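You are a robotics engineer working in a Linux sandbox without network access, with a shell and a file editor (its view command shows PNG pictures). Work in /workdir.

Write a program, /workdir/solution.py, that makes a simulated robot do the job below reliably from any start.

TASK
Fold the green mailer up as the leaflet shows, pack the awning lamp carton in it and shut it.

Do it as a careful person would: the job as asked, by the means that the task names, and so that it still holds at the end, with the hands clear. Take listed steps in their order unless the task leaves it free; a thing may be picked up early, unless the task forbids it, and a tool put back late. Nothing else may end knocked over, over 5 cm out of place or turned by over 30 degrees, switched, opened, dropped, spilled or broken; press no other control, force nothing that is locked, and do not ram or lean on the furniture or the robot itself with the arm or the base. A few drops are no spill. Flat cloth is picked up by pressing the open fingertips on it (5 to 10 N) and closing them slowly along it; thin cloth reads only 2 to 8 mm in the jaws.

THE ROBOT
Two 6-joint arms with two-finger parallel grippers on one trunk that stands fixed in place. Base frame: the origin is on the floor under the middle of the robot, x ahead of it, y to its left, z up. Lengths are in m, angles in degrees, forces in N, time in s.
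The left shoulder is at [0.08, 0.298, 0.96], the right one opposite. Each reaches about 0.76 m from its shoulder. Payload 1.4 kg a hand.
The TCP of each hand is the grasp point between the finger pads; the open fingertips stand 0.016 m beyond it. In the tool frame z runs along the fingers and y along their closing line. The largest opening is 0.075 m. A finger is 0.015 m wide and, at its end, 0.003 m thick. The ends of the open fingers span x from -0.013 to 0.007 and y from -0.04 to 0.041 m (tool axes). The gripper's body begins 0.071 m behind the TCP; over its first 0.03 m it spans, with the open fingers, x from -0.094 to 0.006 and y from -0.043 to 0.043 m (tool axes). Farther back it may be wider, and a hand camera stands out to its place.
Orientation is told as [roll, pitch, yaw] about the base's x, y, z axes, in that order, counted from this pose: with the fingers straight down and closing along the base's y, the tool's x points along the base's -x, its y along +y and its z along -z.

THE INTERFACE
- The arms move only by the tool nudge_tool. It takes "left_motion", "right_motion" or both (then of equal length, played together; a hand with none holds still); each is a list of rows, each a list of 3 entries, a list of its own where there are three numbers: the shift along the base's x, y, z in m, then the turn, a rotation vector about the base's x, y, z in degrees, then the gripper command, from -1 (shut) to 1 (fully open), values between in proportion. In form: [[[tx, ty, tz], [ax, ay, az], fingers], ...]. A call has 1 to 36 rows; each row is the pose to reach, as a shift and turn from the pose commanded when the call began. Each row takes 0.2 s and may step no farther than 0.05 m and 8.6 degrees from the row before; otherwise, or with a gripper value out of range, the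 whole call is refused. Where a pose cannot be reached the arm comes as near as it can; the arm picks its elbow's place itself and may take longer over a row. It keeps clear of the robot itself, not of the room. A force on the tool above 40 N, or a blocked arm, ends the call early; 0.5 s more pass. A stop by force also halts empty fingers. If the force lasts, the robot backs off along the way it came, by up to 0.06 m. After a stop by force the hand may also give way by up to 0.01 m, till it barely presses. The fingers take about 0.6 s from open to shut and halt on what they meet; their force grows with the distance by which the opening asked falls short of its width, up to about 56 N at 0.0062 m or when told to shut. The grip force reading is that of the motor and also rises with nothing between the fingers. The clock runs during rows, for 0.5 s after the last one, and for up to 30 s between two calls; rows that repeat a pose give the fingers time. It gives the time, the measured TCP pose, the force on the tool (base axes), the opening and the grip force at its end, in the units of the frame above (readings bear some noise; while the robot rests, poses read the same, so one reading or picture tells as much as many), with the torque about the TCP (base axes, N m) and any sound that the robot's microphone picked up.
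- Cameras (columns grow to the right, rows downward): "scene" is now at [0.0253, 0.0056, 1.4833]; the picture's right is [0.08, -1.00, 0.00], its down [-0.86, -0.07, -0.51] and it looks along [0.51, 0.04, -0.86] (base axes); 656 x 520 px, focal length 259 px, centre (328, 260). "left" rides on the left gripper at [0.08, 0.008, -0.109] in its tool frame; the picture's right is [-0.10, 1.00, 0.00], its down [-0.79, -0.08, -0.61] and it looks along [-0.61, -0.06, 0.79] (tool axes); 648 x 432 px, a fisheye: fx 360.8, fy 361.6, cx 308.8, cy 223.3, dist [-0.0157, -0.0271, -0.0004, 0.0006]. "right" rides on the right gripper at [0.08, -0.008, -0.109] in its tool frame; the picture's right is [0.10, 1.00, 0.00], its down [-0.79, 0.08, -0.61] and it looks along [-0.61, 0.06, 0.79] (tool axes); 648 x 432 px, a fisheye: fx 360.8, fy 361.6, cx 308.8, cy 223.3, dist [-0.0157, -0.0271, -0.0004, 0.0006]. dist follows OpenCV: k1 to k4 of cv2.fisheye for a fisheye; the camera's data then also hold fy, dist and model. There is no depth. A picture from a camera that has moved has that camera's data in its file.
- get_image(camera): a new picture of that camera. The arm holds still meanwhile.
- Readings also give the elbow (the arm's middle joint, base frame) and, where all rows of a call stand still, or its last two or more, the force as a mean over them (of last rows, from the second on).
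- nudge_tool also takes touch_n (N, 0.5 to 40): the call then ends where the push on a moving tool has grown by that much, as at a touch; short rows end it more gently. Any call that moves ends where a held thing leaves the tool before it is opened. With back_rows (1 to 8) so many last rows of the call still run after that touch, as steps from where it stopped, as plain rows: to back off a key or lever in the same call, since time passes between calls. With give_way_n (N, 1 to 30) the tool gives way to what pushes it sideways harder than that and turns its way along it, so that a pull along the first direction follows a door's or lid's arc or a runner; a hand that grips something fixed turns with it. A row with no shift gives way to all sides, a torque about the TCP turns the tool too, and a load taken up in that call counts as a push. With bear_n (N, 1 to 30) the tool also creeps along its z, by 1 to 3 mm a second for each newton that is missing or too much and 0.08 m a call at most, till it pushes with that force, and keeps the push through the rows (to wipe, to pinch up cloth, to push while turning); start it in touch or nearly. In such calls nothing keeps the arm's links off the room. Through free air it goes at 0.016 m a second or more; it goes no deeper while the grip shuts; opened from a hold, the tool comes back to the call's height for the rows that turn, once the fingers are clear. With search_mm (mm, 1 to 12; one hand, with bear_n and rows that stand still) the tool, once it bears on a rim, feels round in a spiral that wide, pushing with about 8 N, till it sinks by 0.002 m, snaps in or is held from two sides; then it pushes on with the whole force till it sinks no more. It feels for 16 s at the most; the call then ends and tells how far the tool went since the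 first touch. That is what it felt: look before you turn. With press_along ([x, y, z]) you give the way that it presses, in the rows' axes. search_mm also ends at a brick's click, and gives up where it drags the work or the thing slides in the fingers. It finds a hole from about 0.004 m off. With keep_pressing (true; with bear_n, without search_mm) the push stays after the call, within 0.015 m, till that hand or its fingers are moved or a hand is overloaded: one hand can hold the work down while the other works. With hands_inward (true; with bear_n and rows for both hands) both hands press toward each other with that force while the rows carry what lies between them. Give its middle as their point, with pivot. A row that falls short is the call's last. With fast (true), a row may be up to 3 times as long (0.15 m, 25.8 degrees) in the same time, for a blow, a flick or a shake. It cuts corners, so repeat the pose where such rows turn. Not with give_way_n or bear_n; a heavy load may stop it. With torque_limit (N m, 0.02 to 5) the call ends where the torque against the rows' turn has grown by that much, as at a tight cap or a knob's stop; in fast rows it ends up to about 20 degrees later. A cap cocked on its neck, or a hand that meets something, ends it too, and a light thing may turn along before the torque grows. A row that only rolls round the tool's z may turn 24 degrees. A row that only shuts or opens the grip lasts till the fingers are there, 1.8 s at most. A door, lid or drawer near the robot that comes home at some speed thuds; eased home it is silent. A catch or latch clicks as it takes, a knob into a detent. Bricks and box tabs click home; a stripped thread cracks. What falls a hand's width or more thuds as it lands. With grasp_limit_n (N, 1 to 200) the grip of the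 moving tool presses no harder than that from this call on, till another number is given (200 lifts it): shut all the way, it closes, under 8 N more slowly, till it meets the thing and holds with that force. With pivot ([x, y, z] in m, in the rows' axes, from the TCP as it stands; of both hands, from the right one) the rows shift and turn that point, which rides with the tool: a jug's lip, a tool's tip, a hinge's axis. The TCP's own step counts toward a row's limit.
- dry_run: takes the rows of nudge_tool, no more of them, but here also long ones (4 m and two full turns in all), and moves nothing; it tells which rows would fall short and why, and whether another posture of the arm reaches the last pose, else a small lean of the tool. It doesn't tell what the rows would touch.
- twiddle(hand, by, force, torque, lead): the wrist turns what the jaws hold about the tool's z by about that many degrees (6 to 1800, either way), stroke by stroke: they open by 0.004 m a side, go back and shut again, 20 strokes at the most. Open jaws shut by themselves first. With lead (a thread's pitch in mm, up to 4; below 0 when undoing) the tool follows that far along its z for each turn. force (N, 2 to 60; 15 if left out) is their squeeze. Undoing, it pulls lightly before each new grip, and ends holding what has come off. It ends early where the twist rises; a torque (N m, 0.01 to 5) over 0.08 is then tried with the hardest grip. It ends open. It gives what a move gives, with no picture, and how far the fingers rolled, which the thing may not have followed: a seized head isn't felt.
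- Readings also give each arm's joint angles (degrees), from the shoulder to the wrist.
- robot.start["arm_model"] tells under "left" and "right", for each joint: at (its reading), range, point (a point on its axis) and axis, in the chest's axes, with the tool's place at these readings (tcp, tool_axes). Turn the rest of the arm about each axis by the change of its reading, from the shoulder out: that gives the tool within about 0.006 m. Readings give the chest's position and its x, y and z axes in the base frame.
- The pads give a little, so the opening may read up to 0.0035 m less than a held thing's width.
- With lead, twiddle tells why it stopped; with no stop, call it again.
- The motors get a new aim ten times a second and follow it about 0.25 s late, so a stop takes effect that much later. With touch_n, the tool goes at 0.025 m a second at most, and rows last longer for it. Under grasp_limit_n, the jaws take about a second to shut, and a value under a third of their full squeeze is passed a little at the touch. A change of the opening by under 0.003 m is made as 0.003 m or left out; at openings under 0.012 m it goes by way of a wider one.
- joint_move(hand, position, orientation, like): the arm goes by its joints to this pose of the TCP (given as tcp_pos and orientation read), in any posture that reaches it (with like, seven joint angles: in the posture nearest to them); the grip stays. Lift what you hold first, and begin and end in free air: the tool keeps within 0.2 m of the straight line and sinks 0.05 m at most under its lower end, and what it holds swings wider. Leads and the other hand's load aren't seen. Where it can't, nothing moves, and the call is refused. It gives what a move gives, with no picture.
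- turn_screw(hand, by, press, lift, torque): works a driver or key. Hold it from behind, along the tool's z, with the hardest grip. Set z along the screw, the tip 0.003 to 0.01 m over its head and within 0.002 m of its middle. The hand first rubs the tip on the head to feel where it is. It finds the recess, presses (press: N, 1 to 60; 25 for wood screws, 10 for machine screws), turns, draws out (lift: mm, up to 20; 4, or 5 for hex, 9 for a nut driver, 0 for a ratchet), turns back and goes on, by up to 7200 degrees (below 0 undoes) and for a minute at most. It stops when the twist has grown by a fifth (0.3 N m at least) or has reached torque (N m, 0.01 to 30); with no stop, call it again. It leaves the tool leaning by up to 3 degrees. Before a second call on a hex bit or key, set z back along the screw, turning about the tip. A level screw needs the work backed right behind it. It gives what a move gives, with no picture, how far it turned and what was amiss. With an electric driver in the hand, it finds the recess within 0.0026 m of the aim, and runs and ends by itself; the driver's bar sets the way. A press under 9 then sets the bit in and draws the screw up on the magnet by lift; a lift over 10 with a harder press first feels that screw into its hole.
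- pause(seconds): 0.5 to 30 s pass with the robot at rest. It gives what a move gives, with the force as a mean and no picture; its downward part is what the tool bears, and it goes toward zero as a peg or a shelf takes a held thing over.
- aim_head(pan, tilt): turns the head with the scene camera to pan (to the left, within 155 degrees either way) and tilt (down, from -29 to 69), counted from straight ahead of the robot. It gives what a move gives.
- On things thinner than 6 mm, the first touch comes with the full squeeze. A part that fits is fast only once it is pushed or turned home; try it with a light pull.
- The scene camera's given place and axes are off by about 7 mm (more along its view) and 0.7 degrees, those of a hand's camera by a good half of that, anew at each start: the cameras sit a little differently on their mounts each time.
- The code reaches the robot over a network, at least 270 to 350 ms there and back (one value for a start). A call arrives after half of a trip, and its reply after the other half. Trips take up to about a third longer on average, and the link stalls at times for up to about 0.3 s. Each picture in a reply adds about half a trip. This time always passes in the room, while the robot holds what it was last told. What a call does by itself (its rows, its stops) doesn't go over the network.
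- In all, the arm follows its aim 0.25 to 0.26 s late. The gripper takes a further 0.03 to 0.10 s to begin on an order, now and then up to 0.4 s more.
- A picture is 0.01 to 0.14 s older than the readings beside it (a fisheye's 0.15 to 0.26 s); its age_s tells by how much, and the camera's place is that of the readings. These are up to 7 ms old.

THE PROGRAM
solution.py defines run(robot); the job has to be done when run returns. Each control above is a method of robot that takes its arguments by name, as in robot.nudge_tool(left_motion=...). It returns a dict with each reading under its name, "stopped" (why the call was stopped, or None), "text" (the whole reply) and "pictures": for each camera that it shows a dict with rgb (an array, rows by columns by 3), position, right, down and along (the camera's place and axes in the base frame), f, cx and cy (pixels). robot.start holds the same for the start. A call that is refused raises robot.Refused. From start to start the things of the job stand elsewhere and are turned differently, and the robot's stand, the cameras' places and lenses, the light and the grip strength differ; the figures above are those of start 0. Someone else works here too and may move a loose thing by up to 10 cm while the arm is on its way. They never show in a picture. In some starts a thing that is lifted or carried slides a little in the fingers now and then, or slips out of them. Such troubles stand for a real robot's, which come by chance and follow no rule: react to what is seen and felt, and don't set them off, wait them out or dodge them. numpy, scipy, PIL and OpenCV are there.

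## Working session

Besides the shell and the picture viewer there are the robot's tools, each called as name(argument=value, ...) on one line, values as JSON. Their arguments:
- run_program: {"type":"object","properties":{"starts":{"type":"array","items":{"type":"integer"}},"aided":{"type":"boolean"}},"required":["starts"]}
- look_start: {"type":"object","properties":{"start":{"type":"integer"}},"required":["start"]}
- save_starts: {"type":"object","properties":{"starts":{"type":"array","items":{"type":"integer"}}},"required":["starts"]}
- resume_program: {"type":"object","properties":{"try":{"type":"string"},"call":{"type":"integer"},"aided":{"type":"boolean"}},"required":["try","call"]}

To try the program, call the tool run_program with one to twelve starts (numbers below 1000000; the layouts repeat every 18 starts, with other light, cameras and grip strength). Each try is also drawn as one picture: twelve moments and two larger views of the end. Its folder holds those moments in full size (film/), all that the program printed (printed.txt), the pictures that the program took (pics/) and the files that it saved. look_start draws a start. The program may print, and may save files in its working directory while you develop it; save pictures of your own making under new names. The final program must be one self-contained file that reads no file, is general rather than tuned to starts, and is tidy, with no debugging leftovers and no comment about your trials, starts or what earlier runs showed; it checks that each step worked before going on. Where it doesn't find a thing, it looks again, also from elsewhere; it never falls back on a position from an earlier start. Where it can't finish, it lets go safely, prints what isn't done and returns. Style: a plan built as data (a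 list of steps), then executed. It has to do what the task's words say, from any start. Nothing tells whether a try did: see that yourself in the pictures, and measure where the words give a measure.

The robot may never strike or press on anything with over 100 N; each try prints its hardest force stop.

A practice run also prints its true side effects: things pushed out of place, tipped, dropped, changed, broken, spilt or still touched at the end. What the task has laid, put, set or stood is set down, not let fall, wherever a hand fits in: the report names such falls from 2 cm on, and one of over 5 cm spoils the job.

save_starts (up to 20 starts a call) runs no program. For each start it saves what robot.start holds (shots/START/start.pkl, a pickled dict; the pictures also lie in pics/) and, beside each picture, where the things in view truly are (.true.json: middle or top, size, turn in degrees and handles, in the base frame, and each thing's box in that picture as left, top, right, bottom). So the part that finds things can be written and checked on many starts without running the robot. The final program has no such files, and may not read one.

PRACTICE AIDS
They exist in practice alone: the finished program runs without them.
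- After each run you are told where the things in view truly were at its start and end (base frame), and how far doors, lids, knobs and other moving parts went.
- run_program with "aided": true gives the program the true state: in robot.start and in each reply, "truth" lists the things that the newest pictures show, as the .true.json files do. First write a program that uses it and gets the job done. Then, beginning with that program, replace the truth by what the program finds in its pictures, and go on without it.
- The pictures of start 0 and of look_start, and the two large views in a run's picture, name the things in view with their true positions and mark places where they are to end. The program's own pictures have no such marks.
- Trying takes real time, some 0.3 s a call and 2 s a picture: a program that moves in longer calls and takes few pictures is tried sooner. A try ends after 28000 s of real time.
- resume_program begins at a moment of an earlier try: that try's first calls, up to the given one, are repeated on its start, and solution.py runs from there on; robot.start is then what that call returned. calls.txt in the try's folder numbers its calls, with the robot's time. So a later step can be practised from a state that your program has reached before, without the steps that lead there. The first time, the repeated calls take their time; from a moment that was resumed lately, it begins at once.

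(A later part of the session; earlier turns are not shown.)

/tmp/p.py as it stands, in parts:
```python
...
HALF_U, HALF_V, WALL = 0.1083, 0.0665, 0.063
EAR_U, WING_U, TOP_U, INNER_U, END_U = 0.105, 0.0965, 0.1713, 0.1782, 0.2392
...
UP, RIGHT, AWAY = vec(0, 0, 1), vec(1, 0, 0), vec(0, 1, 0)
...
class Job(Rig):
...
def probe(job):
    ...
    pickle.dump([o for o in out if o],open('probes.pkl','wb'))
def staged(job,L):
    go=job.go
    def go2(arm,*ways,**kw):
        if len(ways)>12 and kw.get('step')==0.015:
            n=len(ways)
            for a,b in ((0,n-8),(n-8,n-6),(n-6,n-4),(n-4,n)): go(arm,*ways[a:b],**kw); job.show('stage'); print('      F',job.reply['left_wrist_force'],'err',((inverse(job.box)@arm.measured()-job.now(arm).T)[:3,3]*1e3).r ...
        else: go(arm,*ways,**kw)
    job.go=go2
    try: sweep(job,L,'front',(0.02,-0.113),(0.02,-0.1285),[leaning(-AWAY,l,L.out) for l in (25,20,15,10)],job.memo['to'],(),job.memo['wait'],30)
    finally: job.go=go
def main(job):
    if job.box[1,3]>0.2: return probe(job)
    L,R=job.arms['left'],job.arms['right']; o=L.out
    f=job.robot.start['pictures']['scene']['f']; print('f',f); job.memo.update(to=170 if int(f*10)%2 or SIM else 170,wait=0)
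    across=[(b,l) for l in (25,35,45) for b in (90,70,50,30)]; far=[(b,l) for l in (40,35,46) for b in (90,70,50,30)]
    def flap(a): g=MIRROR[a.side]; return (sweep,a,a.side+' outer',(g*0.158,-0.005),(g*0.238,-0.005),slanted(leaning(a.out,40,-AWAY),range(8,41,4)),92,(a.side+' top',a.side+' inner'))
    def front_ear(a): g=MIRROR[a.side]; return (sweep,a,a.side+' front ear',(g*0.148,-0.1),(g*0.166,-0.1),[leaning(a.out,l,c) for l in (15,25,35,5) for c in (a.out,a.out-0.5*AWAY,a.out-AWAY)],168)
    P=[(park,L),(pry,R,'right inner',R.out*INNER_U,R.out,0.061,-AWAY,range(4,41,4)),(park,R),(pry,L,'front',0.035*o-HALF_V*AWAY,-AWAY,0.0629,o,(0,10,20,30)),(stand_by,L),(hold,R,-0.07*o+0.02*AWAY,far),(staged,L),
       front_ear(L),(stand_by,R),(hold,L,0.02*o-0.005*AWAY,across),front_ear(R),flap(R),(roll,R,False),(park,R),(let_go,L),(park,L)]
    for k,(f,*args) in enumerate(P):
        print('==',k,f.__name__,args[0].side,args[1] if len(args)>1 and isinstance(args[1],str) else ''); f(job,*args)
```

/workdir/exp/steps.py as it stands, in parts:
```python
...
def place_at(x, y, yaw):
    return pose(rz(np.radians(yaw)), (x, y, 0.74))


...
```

```bash
cd /workdir && cat sim/world.py sim/run.py tools/sum.sh tools/tl.sh tools/bx.sh tools/build.sh
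```

```text
"""Stand-in for the robot and the mailer, for developing motions."""
import pickle,json,os,copy,mujoco
from scipy.spatial import ConvexHull
for f in ['kin','cam','model','body']: exec(open(f'/workdir/src/{f}.py').read())
KP=vec(75,75,75,13,13,10); BAND=np.radians([0.4,0.88,0.95,1.05,0.95,1.0])
LONG={'front':'front wall','back':'back wall','lid':'lid','flap':'tuck flap'}
for s in SIDES: LONG.update({s+' front ear':s+' front ear',s+' back ear':s+' back ear',s+' outer':s+' outer wall',s+' top':s+' wall top',s+' inner':s+' inner wall',s+' wing':s+' lid wing'})
LENGTH={'front':.21,'back':.21,'lid':.193,'flap':.185,'ear':.058,'outer':.133,'top':.127,'inner':.127,'wing':.12}
def S(a): return ' '.join(f'{x:.6g}' for x in np.ravel(a))
def slab(rows): return np.array([(x,y,z) for z,x0,x1,y0,y1 in rows for x in (x0,x1) for y in (y0,y1)])
def boxv(c,h): return np.array(c)+np.array([(a,b,d) for a in(-1,1) for b in(-1,1) for d in(-1,1)])*h
def cyl(a,b,r,n=10):
    a,b=vec(*a),vec(*b); R=aim(b-a,(0.3,0.9,0.2)); ring=np.array([R@vec(np.cos(t),np.sin(t),0)*r for t in np.arange(n)*2*np.pi/n]); return np.vstack([a+ring,b+ring])
FINGER=[slab([(0.016,-.0076,.006,0,.0025),(-.0111,-.026,.006,0,.0073)]),slab([(-.0111,-.026,.006,.0002,.0073),(-.033,-.045,.006,.0008,.016)]),slab([(-.033,-.045,.006,.0008,.016),(-.055,-.075,.006,.001,.025),(-.07,-.094,.006,.001,.027)])]
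def layout(i):
    T={}
    for c in ['scene','left','right']:
        for t in json.load(open(f'/workdir/shots/{i%18}/pics/000_{c}.true.json'))['things']: T[t['name']]=t
    return T
class World:
    class Refused(Exception): pass
    def __init__(self,start,aided=True,seed=None,place=None,angles={},**par):
        rng=self.rng=np.random.default_rng(start if seed is None else seed); self.aided=aided
        P=self.P=dict(k=rng.uniform(.8,1.4),mu_f=rng.uniform(.7,1.0),mu_c=rng.uniform(.45,.6),mu_t=.5,neg=-130,limit=175,sett=rng.uniform(.58,.6),offs=1.0,imp=10,noslip=3,click=12,mass=0.48); P.update(par)
        self.start0=pickle.load(open(f'/workdir/shots/{start%18}/start.pkl','rb')); L=layout(start)
        m=L['green mailer']; x,y,yaw=place or (*m['centre'][:2],m['yaw']); self.meshes=[]; self.look={}
        def geom(name,V,colour,attr): self.meshes.append(f'<mesh name="{name}" vertex="{S(V)}"/>'); self.look[name]=(V,colour); return f'<geom name="{name}" type="mesh" mesh="{name}" {attr}/>'
        def panel(n):
            parent,pt,ax,outline=PANELS[n]; o=np.array(outline); V=np.array([(*p,z) for p in o for z in (0,CARD)])
            area=abs(np.sum(o[:,0]*np.roll(o[:,1],-1)-o[:,1]*np.roll(o[:,0],-1)))/2
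            j=f'<joint name="{n}" pos="{S((*pt,CARD/2))}" axis="{S((*ax,0))}" range="{P["neg"]} {P["limit"]}" armature="2e-5" solreflimit="0.005 1" solimpfriction="0.99 0.99 0.001"/>' if parent else '<freejoint name="floor"/>'
            at='' if parent else f'pos="{x} {y} 0.7401" euler="0 0 {yaw}"'
            return f'<body name="{n}" {at}>'+j+geom(n,V,(62,128,78),f'mass="{area*P["mass"]}" friction="{P["mu_c"]}" contype="1" conaffinity="1"')+''.join(panel(c) for c in PANELS if PANELS[c][0]==n)+'</body>'
        def arm(s):
            bit=2 if s=='left' else 4; A=f'contype="{bit}" conaffinity="{7-bit}" mass="0.001" priority="1" friction="0.5"'; dark=(38,38,40); k=[0]
            def g(V,a=A,c=dark): k[0]+=1; return geom(f'{s}{k[0]}',V,c,a)
            def J(i,pos,ax,mass): return f'<body name="{s}L{i}" pos="{S(pos)}" gravcomp="1"><inertial pos="0 0 0" mass="{mass}" diaginertia="1e-3 1e-3 1e-3"/><joint name="{s}J{i}" axis="{ax}" armature="{0.05 if i<3 else 0.01}" damping="{KP[i]*0.09}" frictionloss="{KP[i]*BAND[i]}" solimpfriction="0.999 0.999 0.001" solreffriction="0.005 1"/>'
            F=''.join(f'<body name="{s}F{i}" gravcomp="1"><inertial pos="0 0 0" mass="0.05" diaginertia="2e-5 2e-5 2e-5"/><joint name="{s}F{i}" type="slide" axis="0 {sg} 0" range="-0.002 0.0375" armature="0.3" damping="30"/>'+''.join(g(V*(1,sg,1),A.replace('"0.5"',f'"{P["mu_f"]} 0.003" condim="4"')) for V in FINGER)+'</body>' for i,sg in enumerate((1,-1)))
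            hand=g(boxv((-.044,0,-.08),(.05,.043,.01)))+g(cyl((-.044,0,-.09),(-.044,0,-.195),.03))+g(boxv((-.083,0,-.101),(.014,.012,.011)))+g(boxv((.035,0,-.119),(.05,.006,.005)))+g(boxv((.092,-.008*MIRROR[s],-.121),(.011,.011,.011)))
            return (J(0,arm_base(s),'0 0 1',1)+J(1,(.02,0,0),'0 1 0',1)+g(cyl((0,0,0),(0,0,.264),.04),'contype="0" conaffinity="0"',(230,225,220))+J(2,(0,0,.264),'0 1 0',.8)+g(cyl((0,0,0),(.22,0,.05),.035),A,(230,225,220))
                +J(3,(.245,0,.06),'0 1 0',.5)+g(cyl((0,-.035,0),(0,.035,0),.03))+g(cyl((.04,0,-.074),(.092,0,-.074),.029))+J(4,(0,0,-.074),'-1 0 0',.3)+J(5,(0,0,0),'0 0 -1',.3)
                +f'<body name="{s}T" pos="{S(DOWN@WRIST_TO_TCP)}" quat="0 0 1 0" gravcomp="1"><inertial pos="-0.04 0 -0.1" mass="0.3" diaginertia="5e-4 5e-4 5e-4"/>'+hand+F+'</body>'*7)
        def loose(n,t,half,mass,col): return f'<body name="{n}" pos="{t["centre"][0]} {t["centre"][1]} {0.7435+half[2]}" euler="0 0 {t["yaw"]}"><freejoint name="{n}"/>'+geom(n,boxv((0,0,0),half),col,f'mass="{mass}" friction="0.5"')+'</body>'
        things=loose('carton',L['awning lamp carton'],(.065,.026,.016),.08,(225,200,60))
        if 'drill bit' in L: things+=loose('bit',L['drill bit'],(.052,.003,.003),.02,(90,70,40))
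        self.look['table']=(boxv((.5,.05,.72),(.42,.7,.02)),(205,168,120)); self.look['platform']=(boxv((-.05,0,.825),(.195,.42,.027)),(50,50,52))
        bodies=panel('floor')+arm('left')+arm('right')
        xml=f'''<mujoco><option timestep="0.002" cone="elliptic" impratio="{P['imp']}" integrator="implicitfast" noslip_iterations="{P['noslip']}"><flag multiccd="enable"/></option>
<default><geom solref="0.005 1" solimp="0.95 0.99 0.001"/></default><asset>{''.join(self.meshes)}</asset><worldbody><geom name="table" type="plane" size="2 2 0.1" pos="0 0 0.74" friction="{P['mu_t']}"/>{bodies}{things}</worldbody>
<contact>{''.join(f'<exclude body1="{s} outer" body2="{s} inner"/>' for s in SIDES)}</contact>
<equality>{'<weld body1="floor" solref="0.01 1"/>' if P.get('weld') else ''}{''.join(f'<joint joint1="{s}F0" joint2="{s}F1" solref="0.005 1" solimp="0.99 0.999 0.001"/>' for s in SIDES)}</equality>
<actuator>{''.join(f'<position joint="{s}J{i}" kp="{KP[i]}"/>' for s in SIDES for i in range(6))}{''.join(f'<position joint="{s}F{i}" kp="18000" forcelimited="true" forcerange="-56 56"/>' for s in SIDES for i in range(2))}</actuator></mujoco>'''
        m=self.m=mujoco.MjModel.from_xml_string(xml); d=self.d=mujoco.MjData(m)
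        self.names=[n for n in PANELS if n!='floor']; self.jid=np.array([m.joint(n).id for n in self.names]); self.qa=m.jnt_qposadr[self.jid]; da=m.jnt_dofadr[self.jid]
        self.K=np.array([LENGTH[n.split()[-1]] for n in self.names])*P['k']; m.jnt_stiffness[self.jid]=self.K; m.dof_damping[da]=self.K*0.03; m.dof_frictionloss[da]=self.K*np.radians(P.get('band',2.5))
        self.set=np.zeros(len(self.names)); self.latched={s:False for s in SIDES}
        for n,a in angles.items(): i=self.names.index(n); d.qpos[self.qa[i]]=self.set[i]=np.radians(a)
        self.aq={s:m.joint(s+'J0').qposadr[0] for s in SIDES}; self.cmd={}; self.aim={}; self.goal={}; self.grip={}; self.limit={}; self.gpos={}; self.dq={}; self.wob={}; self.mount={}; self.camerr={}
        for k,s in enumerate(SIDES):
            self.dq[s]=np.radians(rng.normal(0,1,6)*[1,.7,.9,1.8,2.5,3])*P['offs']; self.wob[s]=rng.normal(0,1,(6,6))*np.radians(.25)*P['offs']
            self.cmd[s]=read_pose(self.start0,s); q=self.q0=solve(s,self.cmd[s])[0]; self.aim[s]=q.copy(); self.goal[s]=q.copy(); d.qpos[self.aq[s]:self.aq[s]+6]=q+self.off(s,q); d.qpos[self.aq[s]+6:self.aq[s]+8]=.0375
            self.grip[s]=self.gpos[s]=.075; self.limit[s]=56
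            self.mount[s]=inverse(self.cmd[s])@View(self.start0['pictures'][s]).T; self.camerr[s]=pose(turn(rng.normal(0,.004,3)*P['offs']),rng.normal(0,.002,3)*P['offs'])
        self.camerr['scene']=pose(turn(rng.normal(0,.007,3)*P['offs']),rng.normal(0,.004,3)*P['offs']); self.head=list(self.start0['head pan, tilt']); self.sceneT=View(self.start0['pictures']['scene']).T
        self.events=[]; self.film=[]; self.rays={}; self.calls=0; self.hard=0; self.touched=set(); self.sound=[]; self.ontick=None; self.peak=np.zeros(len(self.names))
        self.planes={}
        for n,(V,c) in self.look.items(): e=np.unique(ConvexHull(V).equations.round(6),axis=0); self.planes[n]=(e,V.mean(0),np.linalg.norm(V-V.mean(0),axis=1).max(),vec(*c))
        self.wait(0.3); self.d.time=0; self.origin={n:self.body(n) for n in ('carton','bit') if n in self.look}
        self.start=self.reply(None); self.start['pictures']={c:self.picture(c) for c in ('scene','left','right')}
    def off(self,s,q): return self.dq[s]+self.wob[s]@np.sin(q)
    def body(self,n): b=self.d.body(n); return pose(b.xmat.reshape(3,3),b.xpos)
    def q(self,s): t=self.d.qpos[self.aq[s]:self.aq[s]+6]; return t-self.off(s,t-self.dq[s])
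    def opening(self,s): return float(self.d.qpos[self.aq[s]+6:self.aq[s]+8].sum())
    def angles(self): return dict(zip(self.names,np.degrees(self.d.qpos[self.qa])))
    def tick(self):
        m,d=self.m,self.d; th=d.qpos[self.qa]; y=np.radians(15); c=self.P['sett']; self.peak=np.maximum(self.peak,th)
        self.set=np.where(th>y,np.maximum(self.set,c*(th-y)),np.where(th<-y,np.minimum(self.set,c*(th+y)),self.set))
        back=np.radians(18); self.set=np.where(self.set>0,np.minimum(self.set,np.maximum(th+back,0)),np.maximum(self.set,np.minimum(th-back,0)))
        m.qpos_spring[self.qa]=self.set
        for n,a in self.P.get('pin',{}).items(): i=self.names.index(n); m.qpos_spring[self.qa[i]]=np.radians(a); m.jnt_stiffness[self.jid[i]]=6
        for k,s in enumerate(SIDES):
            ii=[self.names.index(f'{s} {n}') for n in ('outer','top','inner')]; a=np.degrees(th[ii])
            if not self.latched[s] and abs(a[0]-90)<self.P['click'] and abs(a.sum()-270)<self.P['click']*.7: self.latched[s]=True; m.jnt_stiffness[self.jid[ii]]=8; self.sound.append('click'); self.note(s+' click')
            if self.latched[s]: m.qpos_spring[self.qa[ii]]=np.pi/2
            self.aim[s]+=(self.goal[s]-self.aim[s])*0.13; d.ctrl[6*k:6*k+6]=self.aim[s]+self.off(s,self.aim[s])
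            lim=self.limit[s]; w=self.opening(s); want=self.grip[s]-(0.0062 if self.grip[s]<1e-4 else 0); rate=0.02*(0.125 if lim>=56 or want>self.gpos[s] else 0.075 if lim>=8 else 0.025)
            self.gpos[s]=max(self.gpos[s]+np.clip(want-self.gpos[s],-rate,rate),w-0.0065); d.ctrl[12+2*k:14+2*k]=self.gpos[s]/2; m.actuator_forcerange[12+2*k:14+2*k]=(-min(lim,56),56)
        mujoco.mj_step(m,d,10)
        if self.ontick: self.ontick(self)
        if getattr(self,'cut',None) and round(d.time/0.02)%self.cut[0]==0: self.section(*self.cut[1:])
    def wait(self,t):
        for _ in range(int(round(t/0.02))): self.tick()
    def note(self,t): self.events.append(f'{self.d.time:.0f}s call {self.calls}: {t}')
    def wrench(self,s): q=self.q(s); J=jacobian(s,q); return -np.linalg.solve(J@J.T+1e-5*np.eye(6),J@(KP*(self.aim[s]-q)))
    def load(self,s):
        mujoco.mj_rnePostConstraint(self.m,self.d); b=self.m.body(s+'L0').id; return float(np.linalg.norm(self.d.cfrc_ext[b:b+9,3:].sum(0)))
    def contacts(self):
        out={}; f=np.zeros(6)
        for i,c in enumerate(self.d.contact):
            a,b=sorted((self.m.geom(c.geom1).name,self.m.geom(c.geom2).name)); mujoco.mj_contactForce(self.m,self.d,i,f)
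            if f[0]>0.02: out[a,b]=out.get((a,b),0)+f[0]
        return out
    def reply(self,stopped,text=''):
        r=dict(stopped=stopped,text=text+' '.join(self.sound),time_s=round(self.d.time,1)); self.sound=[]; r['head pan, tilt']=list(self.head)
        for k,s in enumerate(SIDES):
            q=self.q(s); T=forward(s,q); W=self.wrench(s); g=MIRROR[s]; a=np.degrees(q)
            r.update({s+'_tcp_pos':T[:3,3].round(4).tolist(),s+'_orientation':Rotation.from_matrix(T[:3,:3]@DOWN).as_euler('xyz',degrees=True).round(1).tolist(),s+'_wrist_force':W[:3].round(1).tolist(),s+'_moment':W[3:].round(2).tolist(),
                s+'_opening':round(max(0,self.opening(s)),4),s+'_gripper_force':round(max(0,-self.d.actuator_force[12+2*k]),1),s+'_joint angles':np.round([g*a[0],a[1],0,a[2]+90,a[3]+90,g*a[4]+90,g*a[5]],1).tolist()})
        if self.aided:
            def thing(n,T,h): return dict(name=n,centre=apply(T,(0,0,h)).tolist(),yaw=np.degrees(np.arctan2(T[1,0],T[0,0])),tilt=round(np.degrees(np.arccos(min(1,T[2,2])))))
            r['truth']=[thing('green mailer',self.body('floor'),CARD/2),thing('awning lamp carton',self.body('carton'),0)]+[dict(name='green mailer '+LONG[n],now=round(a,1)) for n,a in self.angles().items()]
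        r['pictures']={}; return r
    def shortfall(self,P,G):
        Q={}
        for s in SIDES:
            Q[s],room=solve(s,P[s])
            if room<-0.003: return Q,f'{s}: out of reach {np.degrees(Q[s]).round()}'
        B={s:balls(s,Q[s],G[s]) for s in SIDES}
        for s in SIDES:
            if body_clearance(s,B[s])<0: return Q,f"{s}: the arm would meet the robot's body"
        return Q,('the arm would meet the other arm' if arm_clearance(B['left'],B['right'])<-0.005 else None)
    def nudge_tool(self,left_motion=None,right_motion=None,grasp_limit_n=None):
        M={s:r for s,r in zip(SIDES,(left_motion,right_motion)) if r}; n=len(next(iter(M.values()))); self.calls+=1
        assert 1<=n<=36 and all(len(r)==n for r in M.values())
        C=dict(self.cmd); rows={s:[pose(turn(np.radians(a))@C[s][:3,:3],C[s][:3,3]+t) for t,a,g in r] for s,r in M.items()}
        for s in M:
            for A,B in zip([C[s]]+rows[s],rows[s]):
                dd,a=gap(A,B)
                if dd>0.0501 or a>np.radians(8.61): raise self.Refused('row too long')
            if any(abs(g)>1 for _,_,g in M[s]): raise self.Refused('gripper value')
            if grasp_limit_n: self.limit[s]=grasp_limit_n
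        self.wait(0.18); stopped=None; text=''; short=[]; G0={s:self.opening(s) for s in SIDES}
        for i in range(n):
            P={s:rows[s][i] if s in M else C[s] for s in SIDES}; only=all(gap(P[s],self.cmd[s])[0]<1e-6 and gap(P[s],self.cmd[s])[1]<1e-5 for s in M); changed=False
            for s in M: g=(M[s][i][2]+1)*0.0375; changed|=abs(g-self.grip[s])>1e-4; self.grip[s]=g
            Q,why=self.shortfall(P,G0)
            if why:
                short.append(i+1); reason=why
                Q={s:np.clip(Q[s],JOINT_LOW,JOINT_HIGH) if 'reach' in why and s in Q else self.goal[s] for s in SIDES}; P={s:forward(s,Q[s]) if s in M else P[s] for s in SIDES}
            A=dict(self.goal); self.cmd=P; steps=max(10,int(max(np.abs(Q[s]-A[s]).max() for s in M)/0.025))
            for k in range(steps+(80 if only and changed else 0)):
                if k>=steps and all(abs(self.d.qvel[self.m.joint(s+'F0').dofadr[0]])<0.003 for s in M): break
                for s in M: self.goal[s]=A[s]+(Q[s]-A[s])*min(1,(k+1)/steps)
                self.tick()
                if k%5==4:
                    for s in M:
                        F=self.load(s); lag=gap(forward(s,self.aim[s]),forward(s,self.q(s)))[0]; slow=np.abs(self.d.qvel[self.m.joint(s+'J0').dofadr[0]:][:6]).max()<0.2; self.hard=max(self.hard,F); F=min(F,np.linalg.norm(self.wrench(s)[:3])+5)
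                        if F>38 or (slow and lag>0.078): stopped=f'stopped in row {i+1} ({s}): {F:.0f} N, lag {lag:.3f} '+' '.join(f'{a}|{b}:{f:.0f}' for (a,b),f in sorted(self.contacts().items(),key=lambda x:-x[1])[:5]).replace('left','L').replace('right','R')+f' W{self.wrench(s).round(1)}'
                    if stopped: break
            if stopped:
                self.note(stopped)
                for s in SIDES: self.goal[s]=self.q(s); self.cmd[s]=forward(s,self.goal[s])
                break
            if short: break
        if short: text=''.join(f"{s} hand out of reach, approached as far as the arm can: rows {', '.join(map(str,short))} ({reason})\n" for s in M)
        self.wait(0.5); r=self.reply(stopped,text+(stopped or '')); self.wait(0.18); return r
    def pause(self,seconds):
        self.calls+=1; self.wait(min(seconds,3)+0.35); self.d.time+=max(0,seconds-3); th=self.d.qpos[self.qa]
        if seconds>3: c=(self.P['sett']+0.075*min(1,seconds/30))*(th-np.radians(15)); self.set=np.where((th>0.3)&(self.set>0),np.maximum(self.set,c),self.set)
        return self.reply(None)
    def aim_head(self,pan,tilt):
        self.calls+=1; H=lambda p,t: pose(rz(np.radians(p))@ry(np.radians(t)),(0,0,1.51)); self.sceneT=H(pan,tilt)@inverse(H(*self.head))@self.sceneT; self.head=[pan,tilt]; self.wait(1); return self.reply(None)
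    def get_image(self,camera): self.calls+=1; self.wait(0.25); r={k:v for k,v in self.reply(None).items() if k in('truth','text','stopped')}; r['pictures']={camera:self.picture(camera)}; self.wait(0.25); return r
    def picture(self,c):
        p=dict(self.start0['pictures'][c]); T=self.sceneT if c=='scene' else forward(c,self.q(c))@self.mount[c]; p.update(position=T[:3,3],right=T[:3,0],down=T[:3,1],along=T[:3,2])
        if c not in self.rays: h,w=p['rgb'].shape[:2]; self.rays[c]=View(p).rays(np.dstack(np.meshgrid(np.arange(w),np.arange(h)))).astype(np.float32)
        if self.P.get('blind'): p['rgb']=p['rgb']*0; return p
        p['rgb']=self.render((T if c=='scene' else self.body(c+'T')@self.mount[c])@self.camerr[c],self.rays[c],hide=(c+'10',c+'11') if c!='scene' else ()); return p
    def render(self,T,rays,hide=()):
        h,w=rays.shape[:2]; D=rays.reshape(-1,3); depth=np.full(len(D),9,np.float32); img=np.full((len(D),3),150,np.float32); sun=unit((-.3,.35,1))
        coarse=rays[4::8,4::8]; cell=(np.minimum(np.arange(h)//8,coarse.shape[0]-1)[:,None]*coarse.shape[1]+np.minimum(np.arange(w)//8,coarse.shape[1]-1)).ravel(); coarse=coarse.reshape(-1,3)
        def cast(d,n,b):
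            a=d@n.T; t=b/np.where(np.abs(a)<1e-9,1e-9,a); enter=np.where(a<0,t,-9); k=enter.argmax(1); t0=enter[np.arange(len(k)),k]; return t0,k,(t0<np.where(a>=0,t,9).min(1))&(t0>0.004)
        for name,(e,c,r,col) in self.planes.items():
            if name in hide: continue
            B=np.eye(4) if name in('table','platform') else self.body(self.m.body(self.m.geom(name).bodyid[0]).name); C=inverse(B)@T
            n=(e[:,:3]@C[:3,:3]).astype(np.float32); b=(-e[:,3]-e[:,:3]@C[:3,3]).astype(np.float32); far=np.linalg.norm(c-C[:3,3])+r
            fat=b+np.float32(far*0.03); idx=np.flatnonzero((cast(coarse,n,fat)[2]|(fat.min()>-0.005))[cell])
            if not len(idx): continue
            t,k,hit=cast(D[idx],n,b); hit&=t<depth[idx]; N=e[:,:3]@B[:3,:3].T
            depth[idx[hit]]=t[hit]; img[idx[hit]]=(col*(0.55+0.45*np.maximum(N@sun,0)+0.1*N[:,0]**2)[:,None])[k[hit]]
        return np.clip(cv2.GaussianBlur(img.reshape(h,w,3),(0,0),0.7),0,255).astype(np.uint8)
    def shot(self,eye=(-.35,-.45,.4),size=(330,250),f=420,at=(0,0.03,0.05)):
        B=self.body('floor'); B=pose(rz(np.arctan2(B[1,0],B[0,0])),(B[0,3],B[1,3],.74)); e=apply(B,eye); R=aim(apply(B,at)-e,(0,0,-1))@rz(-np.pi/2)
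        X,Y=np.meshgrid(np.arange(size[0])-size[0]/2,np.arange(size[1])-size[1]/2); rays=np.dstack([X/f,Y/f,np.ones_like(X)]); rays/=np.linalg.norm(rays,axis=2,keepdims=True)
        return self.render(pose(R,e),rays.astype(np.float32),hide=('platform','left12','left13','right12','right13'))
    def section(self,axis,centre,sides,names,scale=900):
        """cross-section sketch: axis 0 = u-z, 1 = v-z"""
        B=self.body('floor'); B=inverse(pose(rz(np.arctan2(B[1,0],B[0,0])),(B[0,3],B[1,3],.74))); w,h=190,170; img=np.full((h,w,3),255,np.uint8)
        def px(P): return np.column_stack([(P[:,axis]-centre)*scale+w/2,h-8-P[:,2]*scale])
        def draw(V,c): cv2.polylines(img,[cv2.convexHull(np.int32(px(V)*8))],True,c,1,cv2.LINE_AA,3)
        cv2.line(img,(0,h-8),(w,h-8),(150,110,60))
        for n in names: draw(apply(B@self.body(n),self.look[n][0]),(0,130,0) if 'ear' not in n else (230,150,0))
        for s in sides:
            for k in range(1,8):
                g=self.m.geom(f'{s}{k}'); draw(apply(B@self.body(self.m.body(g.bodyid[0]).name),self.look[g.name][0]),(0,0,0))
            a=self.job_.arms[s] if hasattr(self,'job_') else None
        C=self.contacts(); t=[f"{a.replace('right','R').replace('left','L')[:9]}|{b.replace('right','R').replace('left','L')[:9]} {f:.0f}" for (a,b),f in sorted(C.items(),key=lambda x:-x[1]) if f>0.8 and 'table' not in (a,b)][:3]
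        for i,x in enumerate([f'{self.d.time:.1f}']+t): cv2.putText(img,x,(2,9+10*i),cv2.FONT_HERSHEY_PLAIN,0.75,(200,0,0))
        self.cuts=getattr(self,'cuts',[])+[img]
"""usage: run.py prog.py start [k=v ...]"""
import sys,time,os
sys.path[:0]=['/workdir/sim','/workdir/tools']
from world import *
from mont import montage
def trial(prog,start,out=None,extra={},**par):
    W=World(start,**par); out=out or f'/tmp/sim{start}'; os.makedirs(out,exist_ok=True); src=open(prog).read(); os.chdir(out)
    G={'SIM':W,**extra}; exec(compile(src,prog,'exec'),G); W.job=G['run'](W); return W,G
if __name__=='__main__':
    par={k:(v if k in('st','arm') else eval(v)) for k,v in (a.split('=',1) for a in sys.argv[3:])}; t=time.time(); par.setdefault('film',1); par.setdefault('blind',1); keep=par.pop('keep',20)
    if 'st' in par: par['angles']=json.load(open('/workdir/sim/states.json'))[str(par.pop('st'))]
    W,G=trial(os.path.abspath(sys.argv[1]),int(sys.argv[2]),**par)
    print(open('log.txt').read()); print('sim',round(W.d.time),'real',round(time.time()-t),{k:round(v,2) for k,v in W.P.items() if k in('k','mu_f','mu_c','sett')})
    if W.film: montage([f for _,f in W.film][-keep:],'/workdir/out/film.png',cols=4,labels=[l for l,_ in W.film][-keep:])
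    if getattr(W,'cuts',None): montage(W.cuts[-35:],'/workdir/out/cut.png',cols=7,labels=['']*35)
#!/bin/bash
# usage: sum.sh prog "opts" starts... : one line per start
p=$1; o=$2; shift; shift; echo "$@" | tr ' ' '\n' | xargs -P2 -I{} sh -c "python3 /workdir/sim/run.py $p {} $o > /tmp/o{}.txt 2>&1"
for s in "$@"; do f=/tmp/o$s.txt; if grep -q "FAILED\|Traceback" $f; then echo "$s FAIL $(grep '^==' $f | tail -1) | $(grep 'TEXT' $f | grep -v click | tail -1 | cut -c12-100) | $(grep 'FAILED\|Error' $f | tail -1 | cut -c1-110)"; else echo "$s ok clicks=$(grep -c click $f) $(grep '^END' $f | cut -c1-170) $(grep '^sim' $f | cut -c1-9)"; fi; done
#!/bin/bash
# usage: tl.sh "pattern" starts... : show own-sim logs from a pattern on
p=$1; shift; for s in "$@"; do echo "## $s"; if grep -q "^== $p " /tmp/o$s.txt; then sed -n "/^== $p /,\$p" /tmp/o$s.txt; else tail -9 /tmp/o$s.txt; fi | grep -v "look\|^$" | cut -c1-${W:-150}; done
#!/bin/bash
# usage: bx.sh out.py files...
o=$1; shift; cd /workdir; cat src/kin.py src/cam.py src/model.py src/body.py src/fit.py src/mount.py src/motion.py exp/job.py "$@" > $o
#!/bin/bash
cd /workdir; cat "$@" > solution.py; python3 -c "import ast;ast.parse(open('solution.py').read())"
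```

View /workdir/start0/pics/000_scene.png

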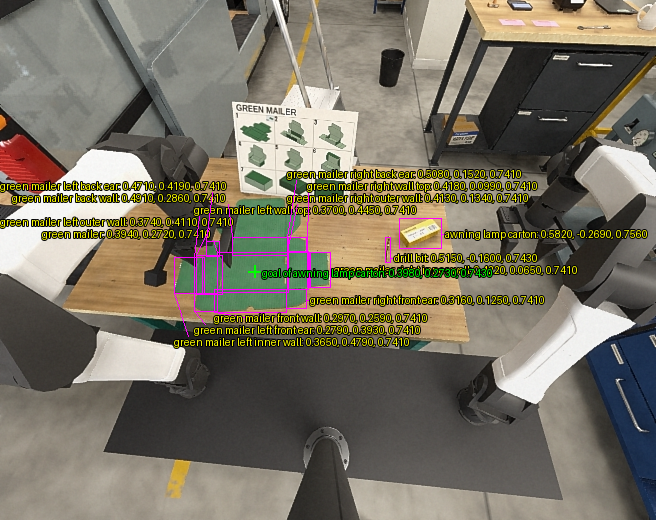

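```bash
cd /workdir && tools/bx.sh /tmp/p.py exp/steps.py exp/x6.py && tools/sum.sh /tmp/p.py "film=0" 4 22 && tools/tl.sh 0 4 | cut -c1-140 | head -90
```

```text
4 FAIL == 11 sweep right right outer | stopped in row 1 (right): 16 N, lag 0.080 R inner|R4:15 floor|L1:9 floor|L4:9 floor|table | [54] FAILED stopped 135s @433,86,-110 l[-16,-4,6]w0 r[181,-5,11]w0 RO=4 RT=42
22 FAIL == 11 sweep right right outer | stopped in row 9 (right): 9 N, lag 0.079 floor|L1:8 R front ear|R outer:7 L outer|table:7 | [53] FAILED stopped 135s @455,85,-118 l[-17,-4,6]w0 r[179,-8,6]w0 front=82 RO=3 RT=43 RI=30
## 4
== 0 park left 
== 1 pry right right inner
   option 4 of 20 0.014
[7] levelled 13s @423,80,-110 r[215,-1,4]w62 
   press -14.0 (40, 20)
[8] tilted 16s @423,80,-110 r[201,-1,25]w55 RI=41
[9] pried 19s @424,81,-110 r[220,-1,77]w75 RT=-3 RI=15
== 2 park right 
== 3 pry left front
   option 6 of 8 0.005
[16] levelled 35s @424,81,-110 l[-35,-104,5]w64 
   press -14.0 (34, 20)
[17] tilted 38s @424,81,-110 l[-35,-93,24]w56 front=36
[18] pried 40s @429,79,-111 l[-34,-108,80]w75 front=10
== 4 stand_by left 
== 5 hold right 
[23] holds 53s @429,80,-111 l[-241,-38,153]w75 r[70,20,7]w0 
== 6 staged left 
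[27] started 64s @430,81,-111 l[19,-129,3]w0 r[70,20,7]w0 
[28] stage 67s @431,81,-111 l[20,-49,45]w0 r[70,20,7]w0 front=118
      F [-13.5, 4.3, 7.4] err [-2. -3. -1.]
[29] stage 69s @430,79,-111 l[19,-40,39]w0 r[68,20,7]w0 front=131
      F [-13.6, 3.9, 9.3] err [-0. -4. -1.]
[30] stage 70s @430,78,-110 l[19,-35,33]w0 r[67,20,7]w0 front=140 LFE=-5 RFE=-5
      F [-15.2, 4.8, 14.2] err [ 1. -6.  2.]
[31] stage 72s @429,76,-109 l[19,-29,25]w0 r[65,19,7]w0 front=153 LFE=-15 RFE=-15
      F [-16.6, 6.7, 22.2] err [ 3. -8.  8.]
   settle 9.1 mm 6.4 + 3.7 N
[32] swept 73s @429,76,-109 l[19,-28,23]w0 r[65,19,7]w0 front=156 LFE=-20 RFE=-19
[33] left 76s @430,76,-110 l[6,-96,144]w0 r[65,18,7]w0 front=84 LFE=-6 RFE=-5
== 7 sweep left left front ear
[36] started 82s @430,76,-110 l[-149,-73,34]w0 r[65,18,7]w0 LFE=5
[37] swept 88s @429,75,-109 l[-73,-55,36]w0 r[64,18,7]w0 front=77 LFE=159
[38] left 90s @429,75,-109 l[-142,-27,138]w0 r[63,18,7]w0 front=80 LFE=86
== 8 stand_by right 
== 9 hold left 
[43] holds 103s @429,75,-109 l[-20,-6,6]w0 r[237,-42,152]w75 
== 10 sweep right right front ear
   option 6 of 12 0.017
[47] started 113s @430,75,-109 l[-20,-6,6]w0 r[149,-71,35]w0 front=85 RFE=7
[48] swept 119s @430,75,-109 l[-20,-6,6]w0 r[74,-60,32]w0 front=75 RFE=162
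[49] left 121s @430,75,-109 l[-19,-6,6]w0 r[146,-32,133]w0 front=80 RFE=88
== 11 sweep right right outer
   option 0 of 9 -0.002
[52] started 131s @431,75,-109 l[-19,-6,6]w0 r[204,-5,9]w0 RT=14 RI=32
   settle 52.4 mm 2.3 + 8.0 N
   TEXT 54 stopped in row 1 (right): 16 N, lag 0.080 R inner|R4:15 floor|L1:9 floor|L4:9 floor|table:8 L outer|table:5 W[-11.5 -20.9   4.9  
[54] FAILED stopped 135s @433,86,-110 l[-16,-4,6]w0 r[181,-5,11]w0 RO=4 RT=42
sim 135 real 19 {'k': 1.37, 'mu_f': 0.85, 'mu_c': 0.6, 'sett': 0.58}
```

```bash
cd /workdir && python3 - <<'E'
s=open('exp/x6.py').read()
a=s.index("    P=[(park,L)"); b=s.index("    for k,(f,*args)")
s=s[:a]+"""    P=[(park,R),(pry,L,'left inner',L.out*INNER_U,L.out,0.061,-AWAY,range(4,41,4)),(pry,L,'front',0.035*o-HALF_V*AWAY,-AWAY,0.0629,o,(0,10,20,30)),(stand_by,L),(hold,R,-0.07*o+0.02*AWAY,far),(staged,L),
       front_ear(L),(let_go,R),(hold,R,-0.02*o-0.005*AWAY,across),flap(L),(roll,L,False),(park,L),(let_go,R),(park,R)]
"""+s[b:]
open('exp/x6.py','w').write(s)
E
tools/bx.sh /tmp/p.py exp/steps.py exp/x6.py && tools/sum.sh /tmp/p.py "film=0" 4 22 40 58 && tools/tl.sh 7 4 | cut -c1-140 | head -40; grep -h option /tmp/o4.txt
```

```text
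4 ok clicks=1  sim 139 r
22 FAIL == 9 sweep left left outer | left hand out of reach, approached as far as the arm can: rows 22 (left: out of reach [ 1 | [42] FAILED stopped 100s @446,69,-118 l[-256,-4,50]w0 r[20,-7,6]w0 
40 ok clicks=1  sim 135 r
58 ok clicks=1  sim 138 r
## 4
== 7 let_go right 
== 8 hold right 
[41] holds 93s @428,68,-109 l[-140,-29,139]w0 r[20,-4,6]w0 
== 9 sweep left left outer
   option 1 of 9 -0.002
[44] started 103s @428,68,-109 l[-205,-3,12]w0 r[20,-4,6]w0 LT=14 LI=33
   settle 5.1 mm 2.3 + 1.2 N
[46] swept 108s @429,68,-110 l[-112,-4,49]w0 r[21,-5,6]w0 LFE=92 LO=91 LT=6 LI=19
[47] left 111s @430,68,-110 l[-189,-17,94]w0 r[21,-5,6]w0 LFE=87 LO=41
== 10 roll left 
   option 3 of 8 0.014
   travel spare 0.0 [np.float64(0.002), np.float64(-0.021)]
   settle 7.0 mm 2.3 + 1.8 N
[51] over 120s @431,68,-110 l[-83,-13,59]w58 r[21,-6,6]w0 LFE=101 LO=93 LT=45 LI=41
[52] half 123s @432,68,-110 l[-88,-13,40]w43 r[21,-7,6]w0 LFE=96 LT=56 LI=72
   TEXT 53 click
[53] squeezed 126s @434,68,-111 l[-105,-12,24]w9 r[22,-9,6]w0 LFE=90 LT=90 LI=91
[55] let go 130s @441,71,-113 l[-94,-51,90]w30 r[26,-17,6]w0 
== 11 park left 
== 12 let_go right 
== 13 park right 
sim 139 real 23 {'k': 1.37, 'mu_f': 0.85, 'mu_c': 0.6, 'sett': 0.58}
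   option 7 of 8 0.007
   option 1 of 9 -0.002
   option 3 of 8 0.014
```

```bash
cd /workdir && python3 - <<'E'
s=open('exp/x6.py').read()
s=s.replace("    if job.box[1,3]>0.2: return probe(job)\n","")
s=s.replace("P=[(park,R),(pry,L,'left inner'","P=[(park,R),(slide,L,place_at(0.415,0.17,-88)),(let_go,L),(pry,L,'left inner'")
s=s[s.index("def staged"):]
open('exp/x6.py','w').write(s)
E
tools/bx.sh /tmp/p.py exp/steps.py exp/x6.py && tools/sum.sh /tmp/p.py "film=0" 7 25 43 61 && grep -h "option\|spare" /tmp/o7.txt /tmp/o25.txt; cp /tmp/p.py solution.py; echo "PICS=('scene',)" >> solution.py
```

```text
7 ok clicks=1  sim 152 r
25 ok clicks=1  sim 151 r
43 ok clicks=1  sim 151 r
61 ok clicks=1  sim 152 r
   option 1 of 8 0.017
   option 1 of 12 0.02
   option 0 of 9 -0.002
   option 2 of 8 0.013
   option 1 of 8 0.013
   option 1 of 12 0.014
   option 1 of 9 -0.002
   option 2 of 8 0.013
   travel spare 0.0 [np.float64(0.003), np.float64(0.004)]
   option 1 of 6 0.059
```

run_program(starts=[7,25,43], aided=true)

```text
start 7: the program ran to its end; ended at 137 s after 64 calls; force stops 0; side effects: none; picture: runs/021_start7/film.png
truly, at the start (base frame, m): green mailer middle [0.347, 0.2, 0.741], turned -88.0 degrees; awning lamp carton middle [0.774, -0.127, 0.756], turned -43.0 degrees; green mailer inside top [0.351, 0.2, 0.743], turned -88.0 degrees; green mailer front wall middle [0.249, 0.196, 0.741], turned to 0.0 degrees (shut 90.0, open 0.0); green mailer right inner wall middle [0.356, -0.009, 0.741], turned to 0.0 degrees (shut 90.0, open 0.0); green mailer right front ear middle [0.256, 0.061, 0.741], turned to -0.0 degrees (shut 90.0, open 0.0); green mailer right wall top middle [0.355, 0.025, 0.741], turned to 0.0 degrees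 (shut 90.0, open 0.0); green mailer left outer wall middle [0.341, 0.34, 0.741], turned to 0.0 degrees (shut 90.0, open 0.0); green mailer left front ear middle [0.245, 0.33, 0.741], turned to -0.0 degrees (shut 90.0, open 0.0); green mailer back wall middle [0.445, 0.204, 0.741], turned to -0.0 degrees (shut 90.0, open 0.0); green mailer right outer wall middle [0.353, 0.06, 0.741], turned to 0.0 degrees (shut 90.0, open 0.0); green mailer left wall top middle [0.34, 0.375, 0.741], turned to 0.0 degrees (shut 90.0, open 0.0); green mailer left back ear middle [0.438, 0.339, 0.741], turned to 0.0 degrees (shut 90.0, open 0.0); green mailer left inner wall middle [0.338, 0.409, 0.741], turned to 0.0 degrees (shut 90.0, open 0.0); green mailer right back ear middle [0.449, 0.069, 0.741], turned to 0.0 degrees (shut 90.0, open 0.0); green mailer lid middle [0.541, 0.208, 0.741], turned to -0.0 degrees (shut 90.0, open 0.0)
truly, at the end (base frame, m): green mailer middle [0.426, 0.166, 0.742], turned -83.0 degrees; awning lamp carton middle [0.774, -0.127, 0.756], turned -43.0 degrees; green mailer inside top [0.43, 0.167, 0.743], turned -83.0 degrees; green mailer front wall middle [0.329, 0.155, 0.744], turned to 4.8 degrees (shut 90.0, open 0.0); green mailer left front ear middle [0.314, 0.289, 0.744], turned to 0.0 degrees (shut 90.0, open 0.0); green mailer left outer wall middle [0.409, 0.306, 0.742], turned to 0.2 degrees (shut 90.0, open 0.0); green mailer right front ear middle [0.345, 0.021, 0.744], turned to 0.0 degrees (shut 90.0, open 0.0); green mailer left wall top middle [0.405, 0.34, 0.742], turned to -0.4 degrees (shut 90.0, open 0.0); green mailer left inner wall middle [0.401, 0.373, 0.749], turned to 13.8 degrees (shut 90.0, open 0.0); green mailer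 right outer wall middle [0.442, 0.027, 0.742], turned to 0.2 degrees (shut 90.0, open 0.0); green mailer back wall middle [0.523, 0.178, 0.742], turned to -0.0 degrees (shut 90.0, open 0.0); green mailer right wall top middle [0.446, -0.007, 0.742], turned to -0.0 degrees (shut 90.0, open 0.0); green mailer left back ear middle [0.506, 0.312, 0.742], turned to 0.0 degrees (shut 90.0, open 0.0); green mailer right inner wall middle [0.45, -0.041, 0.742], turned to -0.0 degrees (shut 90.0, open 0.0); green mailer right back ear middle [0.538, 0.044, 0.742], turned to 0.0 degrees (shut 90.0, open 0.0); green mailer lid middle [0.619, 0.189, 0.742], turned to 0.1 degrees (shut 90.0, open 0.0)
truly, parts that move: green mailer front wall turns from 90 (shut) to 0 (open) degrees: 0 at the start, 0 to 6.2 on the way, 4.8 at the end; green mailer right inner wall turns from 90 (shut) to 0 (open) degrees: 0 at the start, 0 to 0 on the way, -0 at the end; green mailer right front ear turns from 90 (shut) to 0 (open) degrees: -0 at the start, -0 to -0 on the way, 0 at the end; green mailer right wall top turns from 90 (shut) to 0 (open) degrees: 0 at the start, 0 to 0 on the way, -0 at the end; green mailer left outer wall turns from 90 (shut) to 0 (open) degrees: 0 at the start, 0 to 0.2 on the way, 0.2 at the end; green mailer left front ear turns from 90 (shut) to 0 (open) degrees: -0 at the start, -0 to -0 on the way, 0 at the end; green mailer back wall turns from 90 (shut) to 0 (open) degrees: -0 at the start, -1.1 to -0 on the way, -0 at the end; green mailer right outer wall turns from 90 (shut) to 0 (open) degrees: 0 at the start, 0 to 0.2 on the way, 0.2 at the end

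start 25: the program ran to its end; ended at 135 s after 64 calls; force stops 0; side effects: none; picture: runs/021_start25/film.png
truly, at the start (base frame, m): green mailer middle [0.347, 0.2, 0.741], turned -88.0 degrees; awning lamp carton middle [0.774, -0.127, 0.756], turned -43.0 degrees; green mailer inside top [0.351, 0.2, 0.743], turned -88.0 degrees; green mailer front wall middle [0.249, 0.196, 0.741], turned to 0.0 degrees (shut 90.0, open 0.0); green mailer left outer wall middle [0.341, 0.34, 0.741], turned to 0.0 degrees (shut 90.0, open 0.0); green mailer left front ear middle [0.245, 0.33, 0.741], turned to -0.0 degrees (shut 90.0, open 0.0); green mailer back wall middle [0.445, 0.204, 0.741], turned to -0.0 degrees (shut 90.0, open 0.0); green mailer left wall top middle [0.34, 0.375, 0.741], turned to 0.0 degrees (shut 90.0, open 0.0); green mailer left back ear middle [0.438, 0.339, 0.741], turned to 0.0 degrees (shut 90.0, open 0.0); green mailer left inner wall middle [0.338, 0.409, 0.741], turned to 0.0 degrees (shut 90.0, open 0.0); green mailer right outer wall middle [0.353, 0.06, 0.741], turned to 0.0 degrees (shut 90.0, open 0.0); green mailer right front ear middle [0.256, 0.061, 0.741], turned to -0.0 degrees (shut 90.0, open 0.0); green mailer right back ear middle [0.449, 0.069, 0.741], turned to 0.0 degrees (shut 90.0, open 0.0); green mailer right wall top middle [0.355, 0.025, 0.741], turned to 0.0 degrees (shut 90.0, open 0.0); green mailer lid middle [0.541, 0.208, 0.741], turned to -0.0 degrees (shut 90.0, open 0.0); green mailer left lid wing middle [0.538, 0.329, 0.741], turned to 0.0 degrees (shut 90.0, open 0.0)
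truly, at the end (base frame, m): green mailer middle [0.404, 0.168, 0.742], turned -84.0 degrees; awning lamp carton middle [0.774, -0.127, 0.756], turned -43.0 degrees; green mailer inside top [0.408, 0.169, 0.743], turned -84.0 degrees; green mailer front wall middle [0.306, 0.158, 0.742], turned to -0.0 degrees (shut 90.0, open 0.0); green mailer left front ear middle [0.293, 0.292, 0.742], turned to 0.0 degrees (shut 90.0, open 0.0); green mailer left outer wall middle [0.388, 0.308, 0.742], turned to 0.0 degrees (shut 90.0, open 0.0); green mailer right front ear middle [0.322, 0.024, 0.742], turned to 0.0 degrees (shut 90.0, open 0.0); green mailer left wall top middle [0.385, 0.342, 0.742], turned to -0.3 degrees (shut 90.0, open 0.0); green mailer left inner wall middle [0.381, 0.376, 0.749], turned to 13.6 degrees (shut 90.0, open 0.0); green mailer right outer wall middle [0.419, 0.029, 0.742], turned to 0.0 degrees (shut 90.0, open 0.0); green mailer back wall middle [0.501, 0.179, 0.742], turned to -0.0 degrees (shut 90.0, open 0.0); green mailer left back ear middle [0.485, 0.313, 0.742], turned to 0.0 degrees (shut 90.0, open 0.0); green mailer right wall top middle [0.423, -0.005, 0.742], turned to 0.0 degrees (shut 90.0, open 0.0); green mailer right inner wall middle [0.426, -0.04, 0.742], turned to 0.0 degrees (shut 90.0, open 0.0); green mailer right back ear middle [0.514, 0.045, 0.742], turned to 0.0 degrees (shut 90.0, open 0.0); green mailer lid middle [0.597, 0.19, 0.742], turned to 0.0 degrees (shut 90.0, open 0.0)
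truly, parts that move: green mailer front wall turns from 90 (shut) to 0 (open) degrees: 0 at the start, 0 to 0.1 on the way, -0 at the end; green mailer left outer wall turns from 90 (shut) to 0 (open) degrees: 0 at the start, 0 to 0 on the way, 0 at the end; green mailer left front ear turns from 90 (shut) to 0 (open) degrees: -0 at the start, -0 to -0 on the way, 0 at the end; green mailer back wall turns from 90 (shut) to 0 (open) degrees: -0 at the start, -0 to -0 on the way, -0 at the end; green mailer left wall top turns from 90 (shut) to 0 (open) degrees: 0 at the start, -0.3 to 4.3 on the way, -0.3 at the end; green mailer left back ear turns from 90 (shut) to 0 (open) degrees: 0 at the start, 0 to 0 on the way, 0 at the end; green mailer left inner wall turns from 90 (shut) to 0 (open) degrees: 0 at the start, 0 to 37.8 on the way, 13.6 at the end; green mailer right outer wall turns from 90 (shut) to 0 (open) degrees: 0 at the start, 0 to 0 on the way, 0 at the end

start 43: the program ran to its end; ended at 128 s after 64 calls; force stops 0; side effects: none; picture: runs/021_start43/film.png
truly, at the start (base frame, m): green mailer middle [0.347, 0.2, 0.741], turned -88.0 degrees; awning lamp carton middle [0.774, -0.127, 0.756], turned -43.0 degrees; green mailer inside top [0.351, 0.2, 0.743], turned -88.0 degrees; green mailer left front ear middle [0.245, 0.33, 0.741], turned to -0.0 degrees (shut 90.0, open 0.0); green mailer left outer wall middle [0.341, 0.34, 0.741], turned to 0.0 degrees (shut 90.0, open 0.0); green mailer front wall middle [0.249, 0.196, 0.741], turned to 0.0 degrees (shut 90.0, open 0.0); green mailer left wall top middle [0.34, 0.375, 0.741], turned to 0.0 degrees (shut 90.0, open 0.0); green mailer left inner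 wall middle [0.338, 0.409, 0.741], turned to 0.0 degrees (shut 90.0, open 0.0); green mailer left back ear middle [0.438, 0.339, 0.741], turned to 0.0 degrees (shut 90.0, open 0.0); green mailer back wall middle [0.445, 0.204, 0.741], turned to -0.0 degrees (shut 90.0, open 0.0); green mailer right front ear middle [0.256, 0.061, 0.741], turned to -0.0 degrees (shut 90.0, open 0.0); green mailer right outer wall middle [0.353, 0.06, 0.741], turned to 0.0 degrees (shut 90.0, open 0.0); green mailer left lid wing middle [0.538, 0.329, 0.741], turned to 0.0 degrees (shut 90.0, open 0.0); green mailer right wall top middle [0.355, 0.025, 0.741], turned to 0.0 degrees (shut 90.0, open 0.0); green mailer right back ear middle [0.449, 0.069, 0.741], turned to 0.0 degrees (shut 90.0, open 0.0); green mailer lid middle [0.541, 0.208, 0.741], turned to -0.0 degrees (shut 90.0, open 0.0)
truly, at the end (base frame, m): green mailer middle [0.458, 0.167, 0.742], turned -84.0 degrees; awning lamp carton middle [0.774, -0.127, 0.756], turned -43.0 degrees; green mailer inside top [0.462, 0.168, 0.743], turned -84.0 degrees; green mailer front wall middle [0.361, 0.157, 0.742], turned to -0.1 degrees (shut 90.0, open 0.0); green mailer left front ear middle [0.348, 0.292, 0.742], turned to 0.0 degrees (shut 90.0, open 0.0); green mailer right front ear middle [0.375, 0.023, 0.742], turned to 0.0 degrees (shut 90.0, open 0.0); green mailer left outer wall middle [0.444, 0.307, 0.742], turned to 0.0 degrees (shut 90.0, open 0.0); green mailer left wall top middle [0.441, 0.341, 0.742], turned to -0.3 degrees (shut 90.0, open 0.0); green mailer left inner wall middle [0.437, 0.375, 0.749], turned to 13.5 degrees (shut 90.0, open 0.0); green mailer right outer wall middle [0.472, 0.028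, 0.742], turned to 0.0 degrees (shut 90.0, open 0.0); green mailer back wall middle [0.556, 0.177, 0.742], turned to 0.0 degrees (shut 90.0, open 0.0); green mailer right wall top middle [0.476, -0.007, 0.742], turned to 0.0 degrees (shut 90.0, open 0.0); green mailer left back ear middle [0.541, 0.311, 0.742], turned to 0.0 degrees (shut 90.0, open 0.0); green mailer right inner wall middle [0.479, -0.041, 0.742], turned to 0.0 degrees (shut 90.0, open 0.0); green mailer right back ear middle [0.568, 0.043, 0.742], turned to 0.1 degrees (shut 90.0, open 0.0); green mailer lid middle [0.652, 0.187, 0.742], turned to 0.1 degrees (shut 90.0, open 0.0)
truly, parts that move: green mailer left front ear turns from 90 (shut) to 0 (open) degrees: -0 at the start, -0 to -0 on the way, 0 at the end; green mailer left outer wall turns from 90 (shut) to 0 (open) degrees: 0 at the start, 0 to 0 on the way, 0 at the end; green mailer front wall turns from 90 (shut) to 0 (open) degrees: 0 at the start, -0.1 to 0.5 on the way, -0.1 at the end; green mailer left wall top turns from 90 (shut) to 0 (open) degrees: 0 at the start, -0.3 to 4 on the way, -0.3 at the end; green mailer left inner wall turns from 90 (shut) to 0 (open) degrees: 0 at the start, 0 to 38 on the way, 13.5 at the end; green mailer left back ear turns from 90 (shut) to 0 (open) degrees: 0 at the start, 0 to 0 on the way, 0 at the end; green mailer back wall turns from 90 (shut) to 0 (open) degrees: -0 at the start, -0 to -0 on the way, 0 at the end; green mailer right front ear turns from 90 (shut) to 0 (open) degrees: -0 at the start, -0 to -0 on the way, 0 at the end
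```

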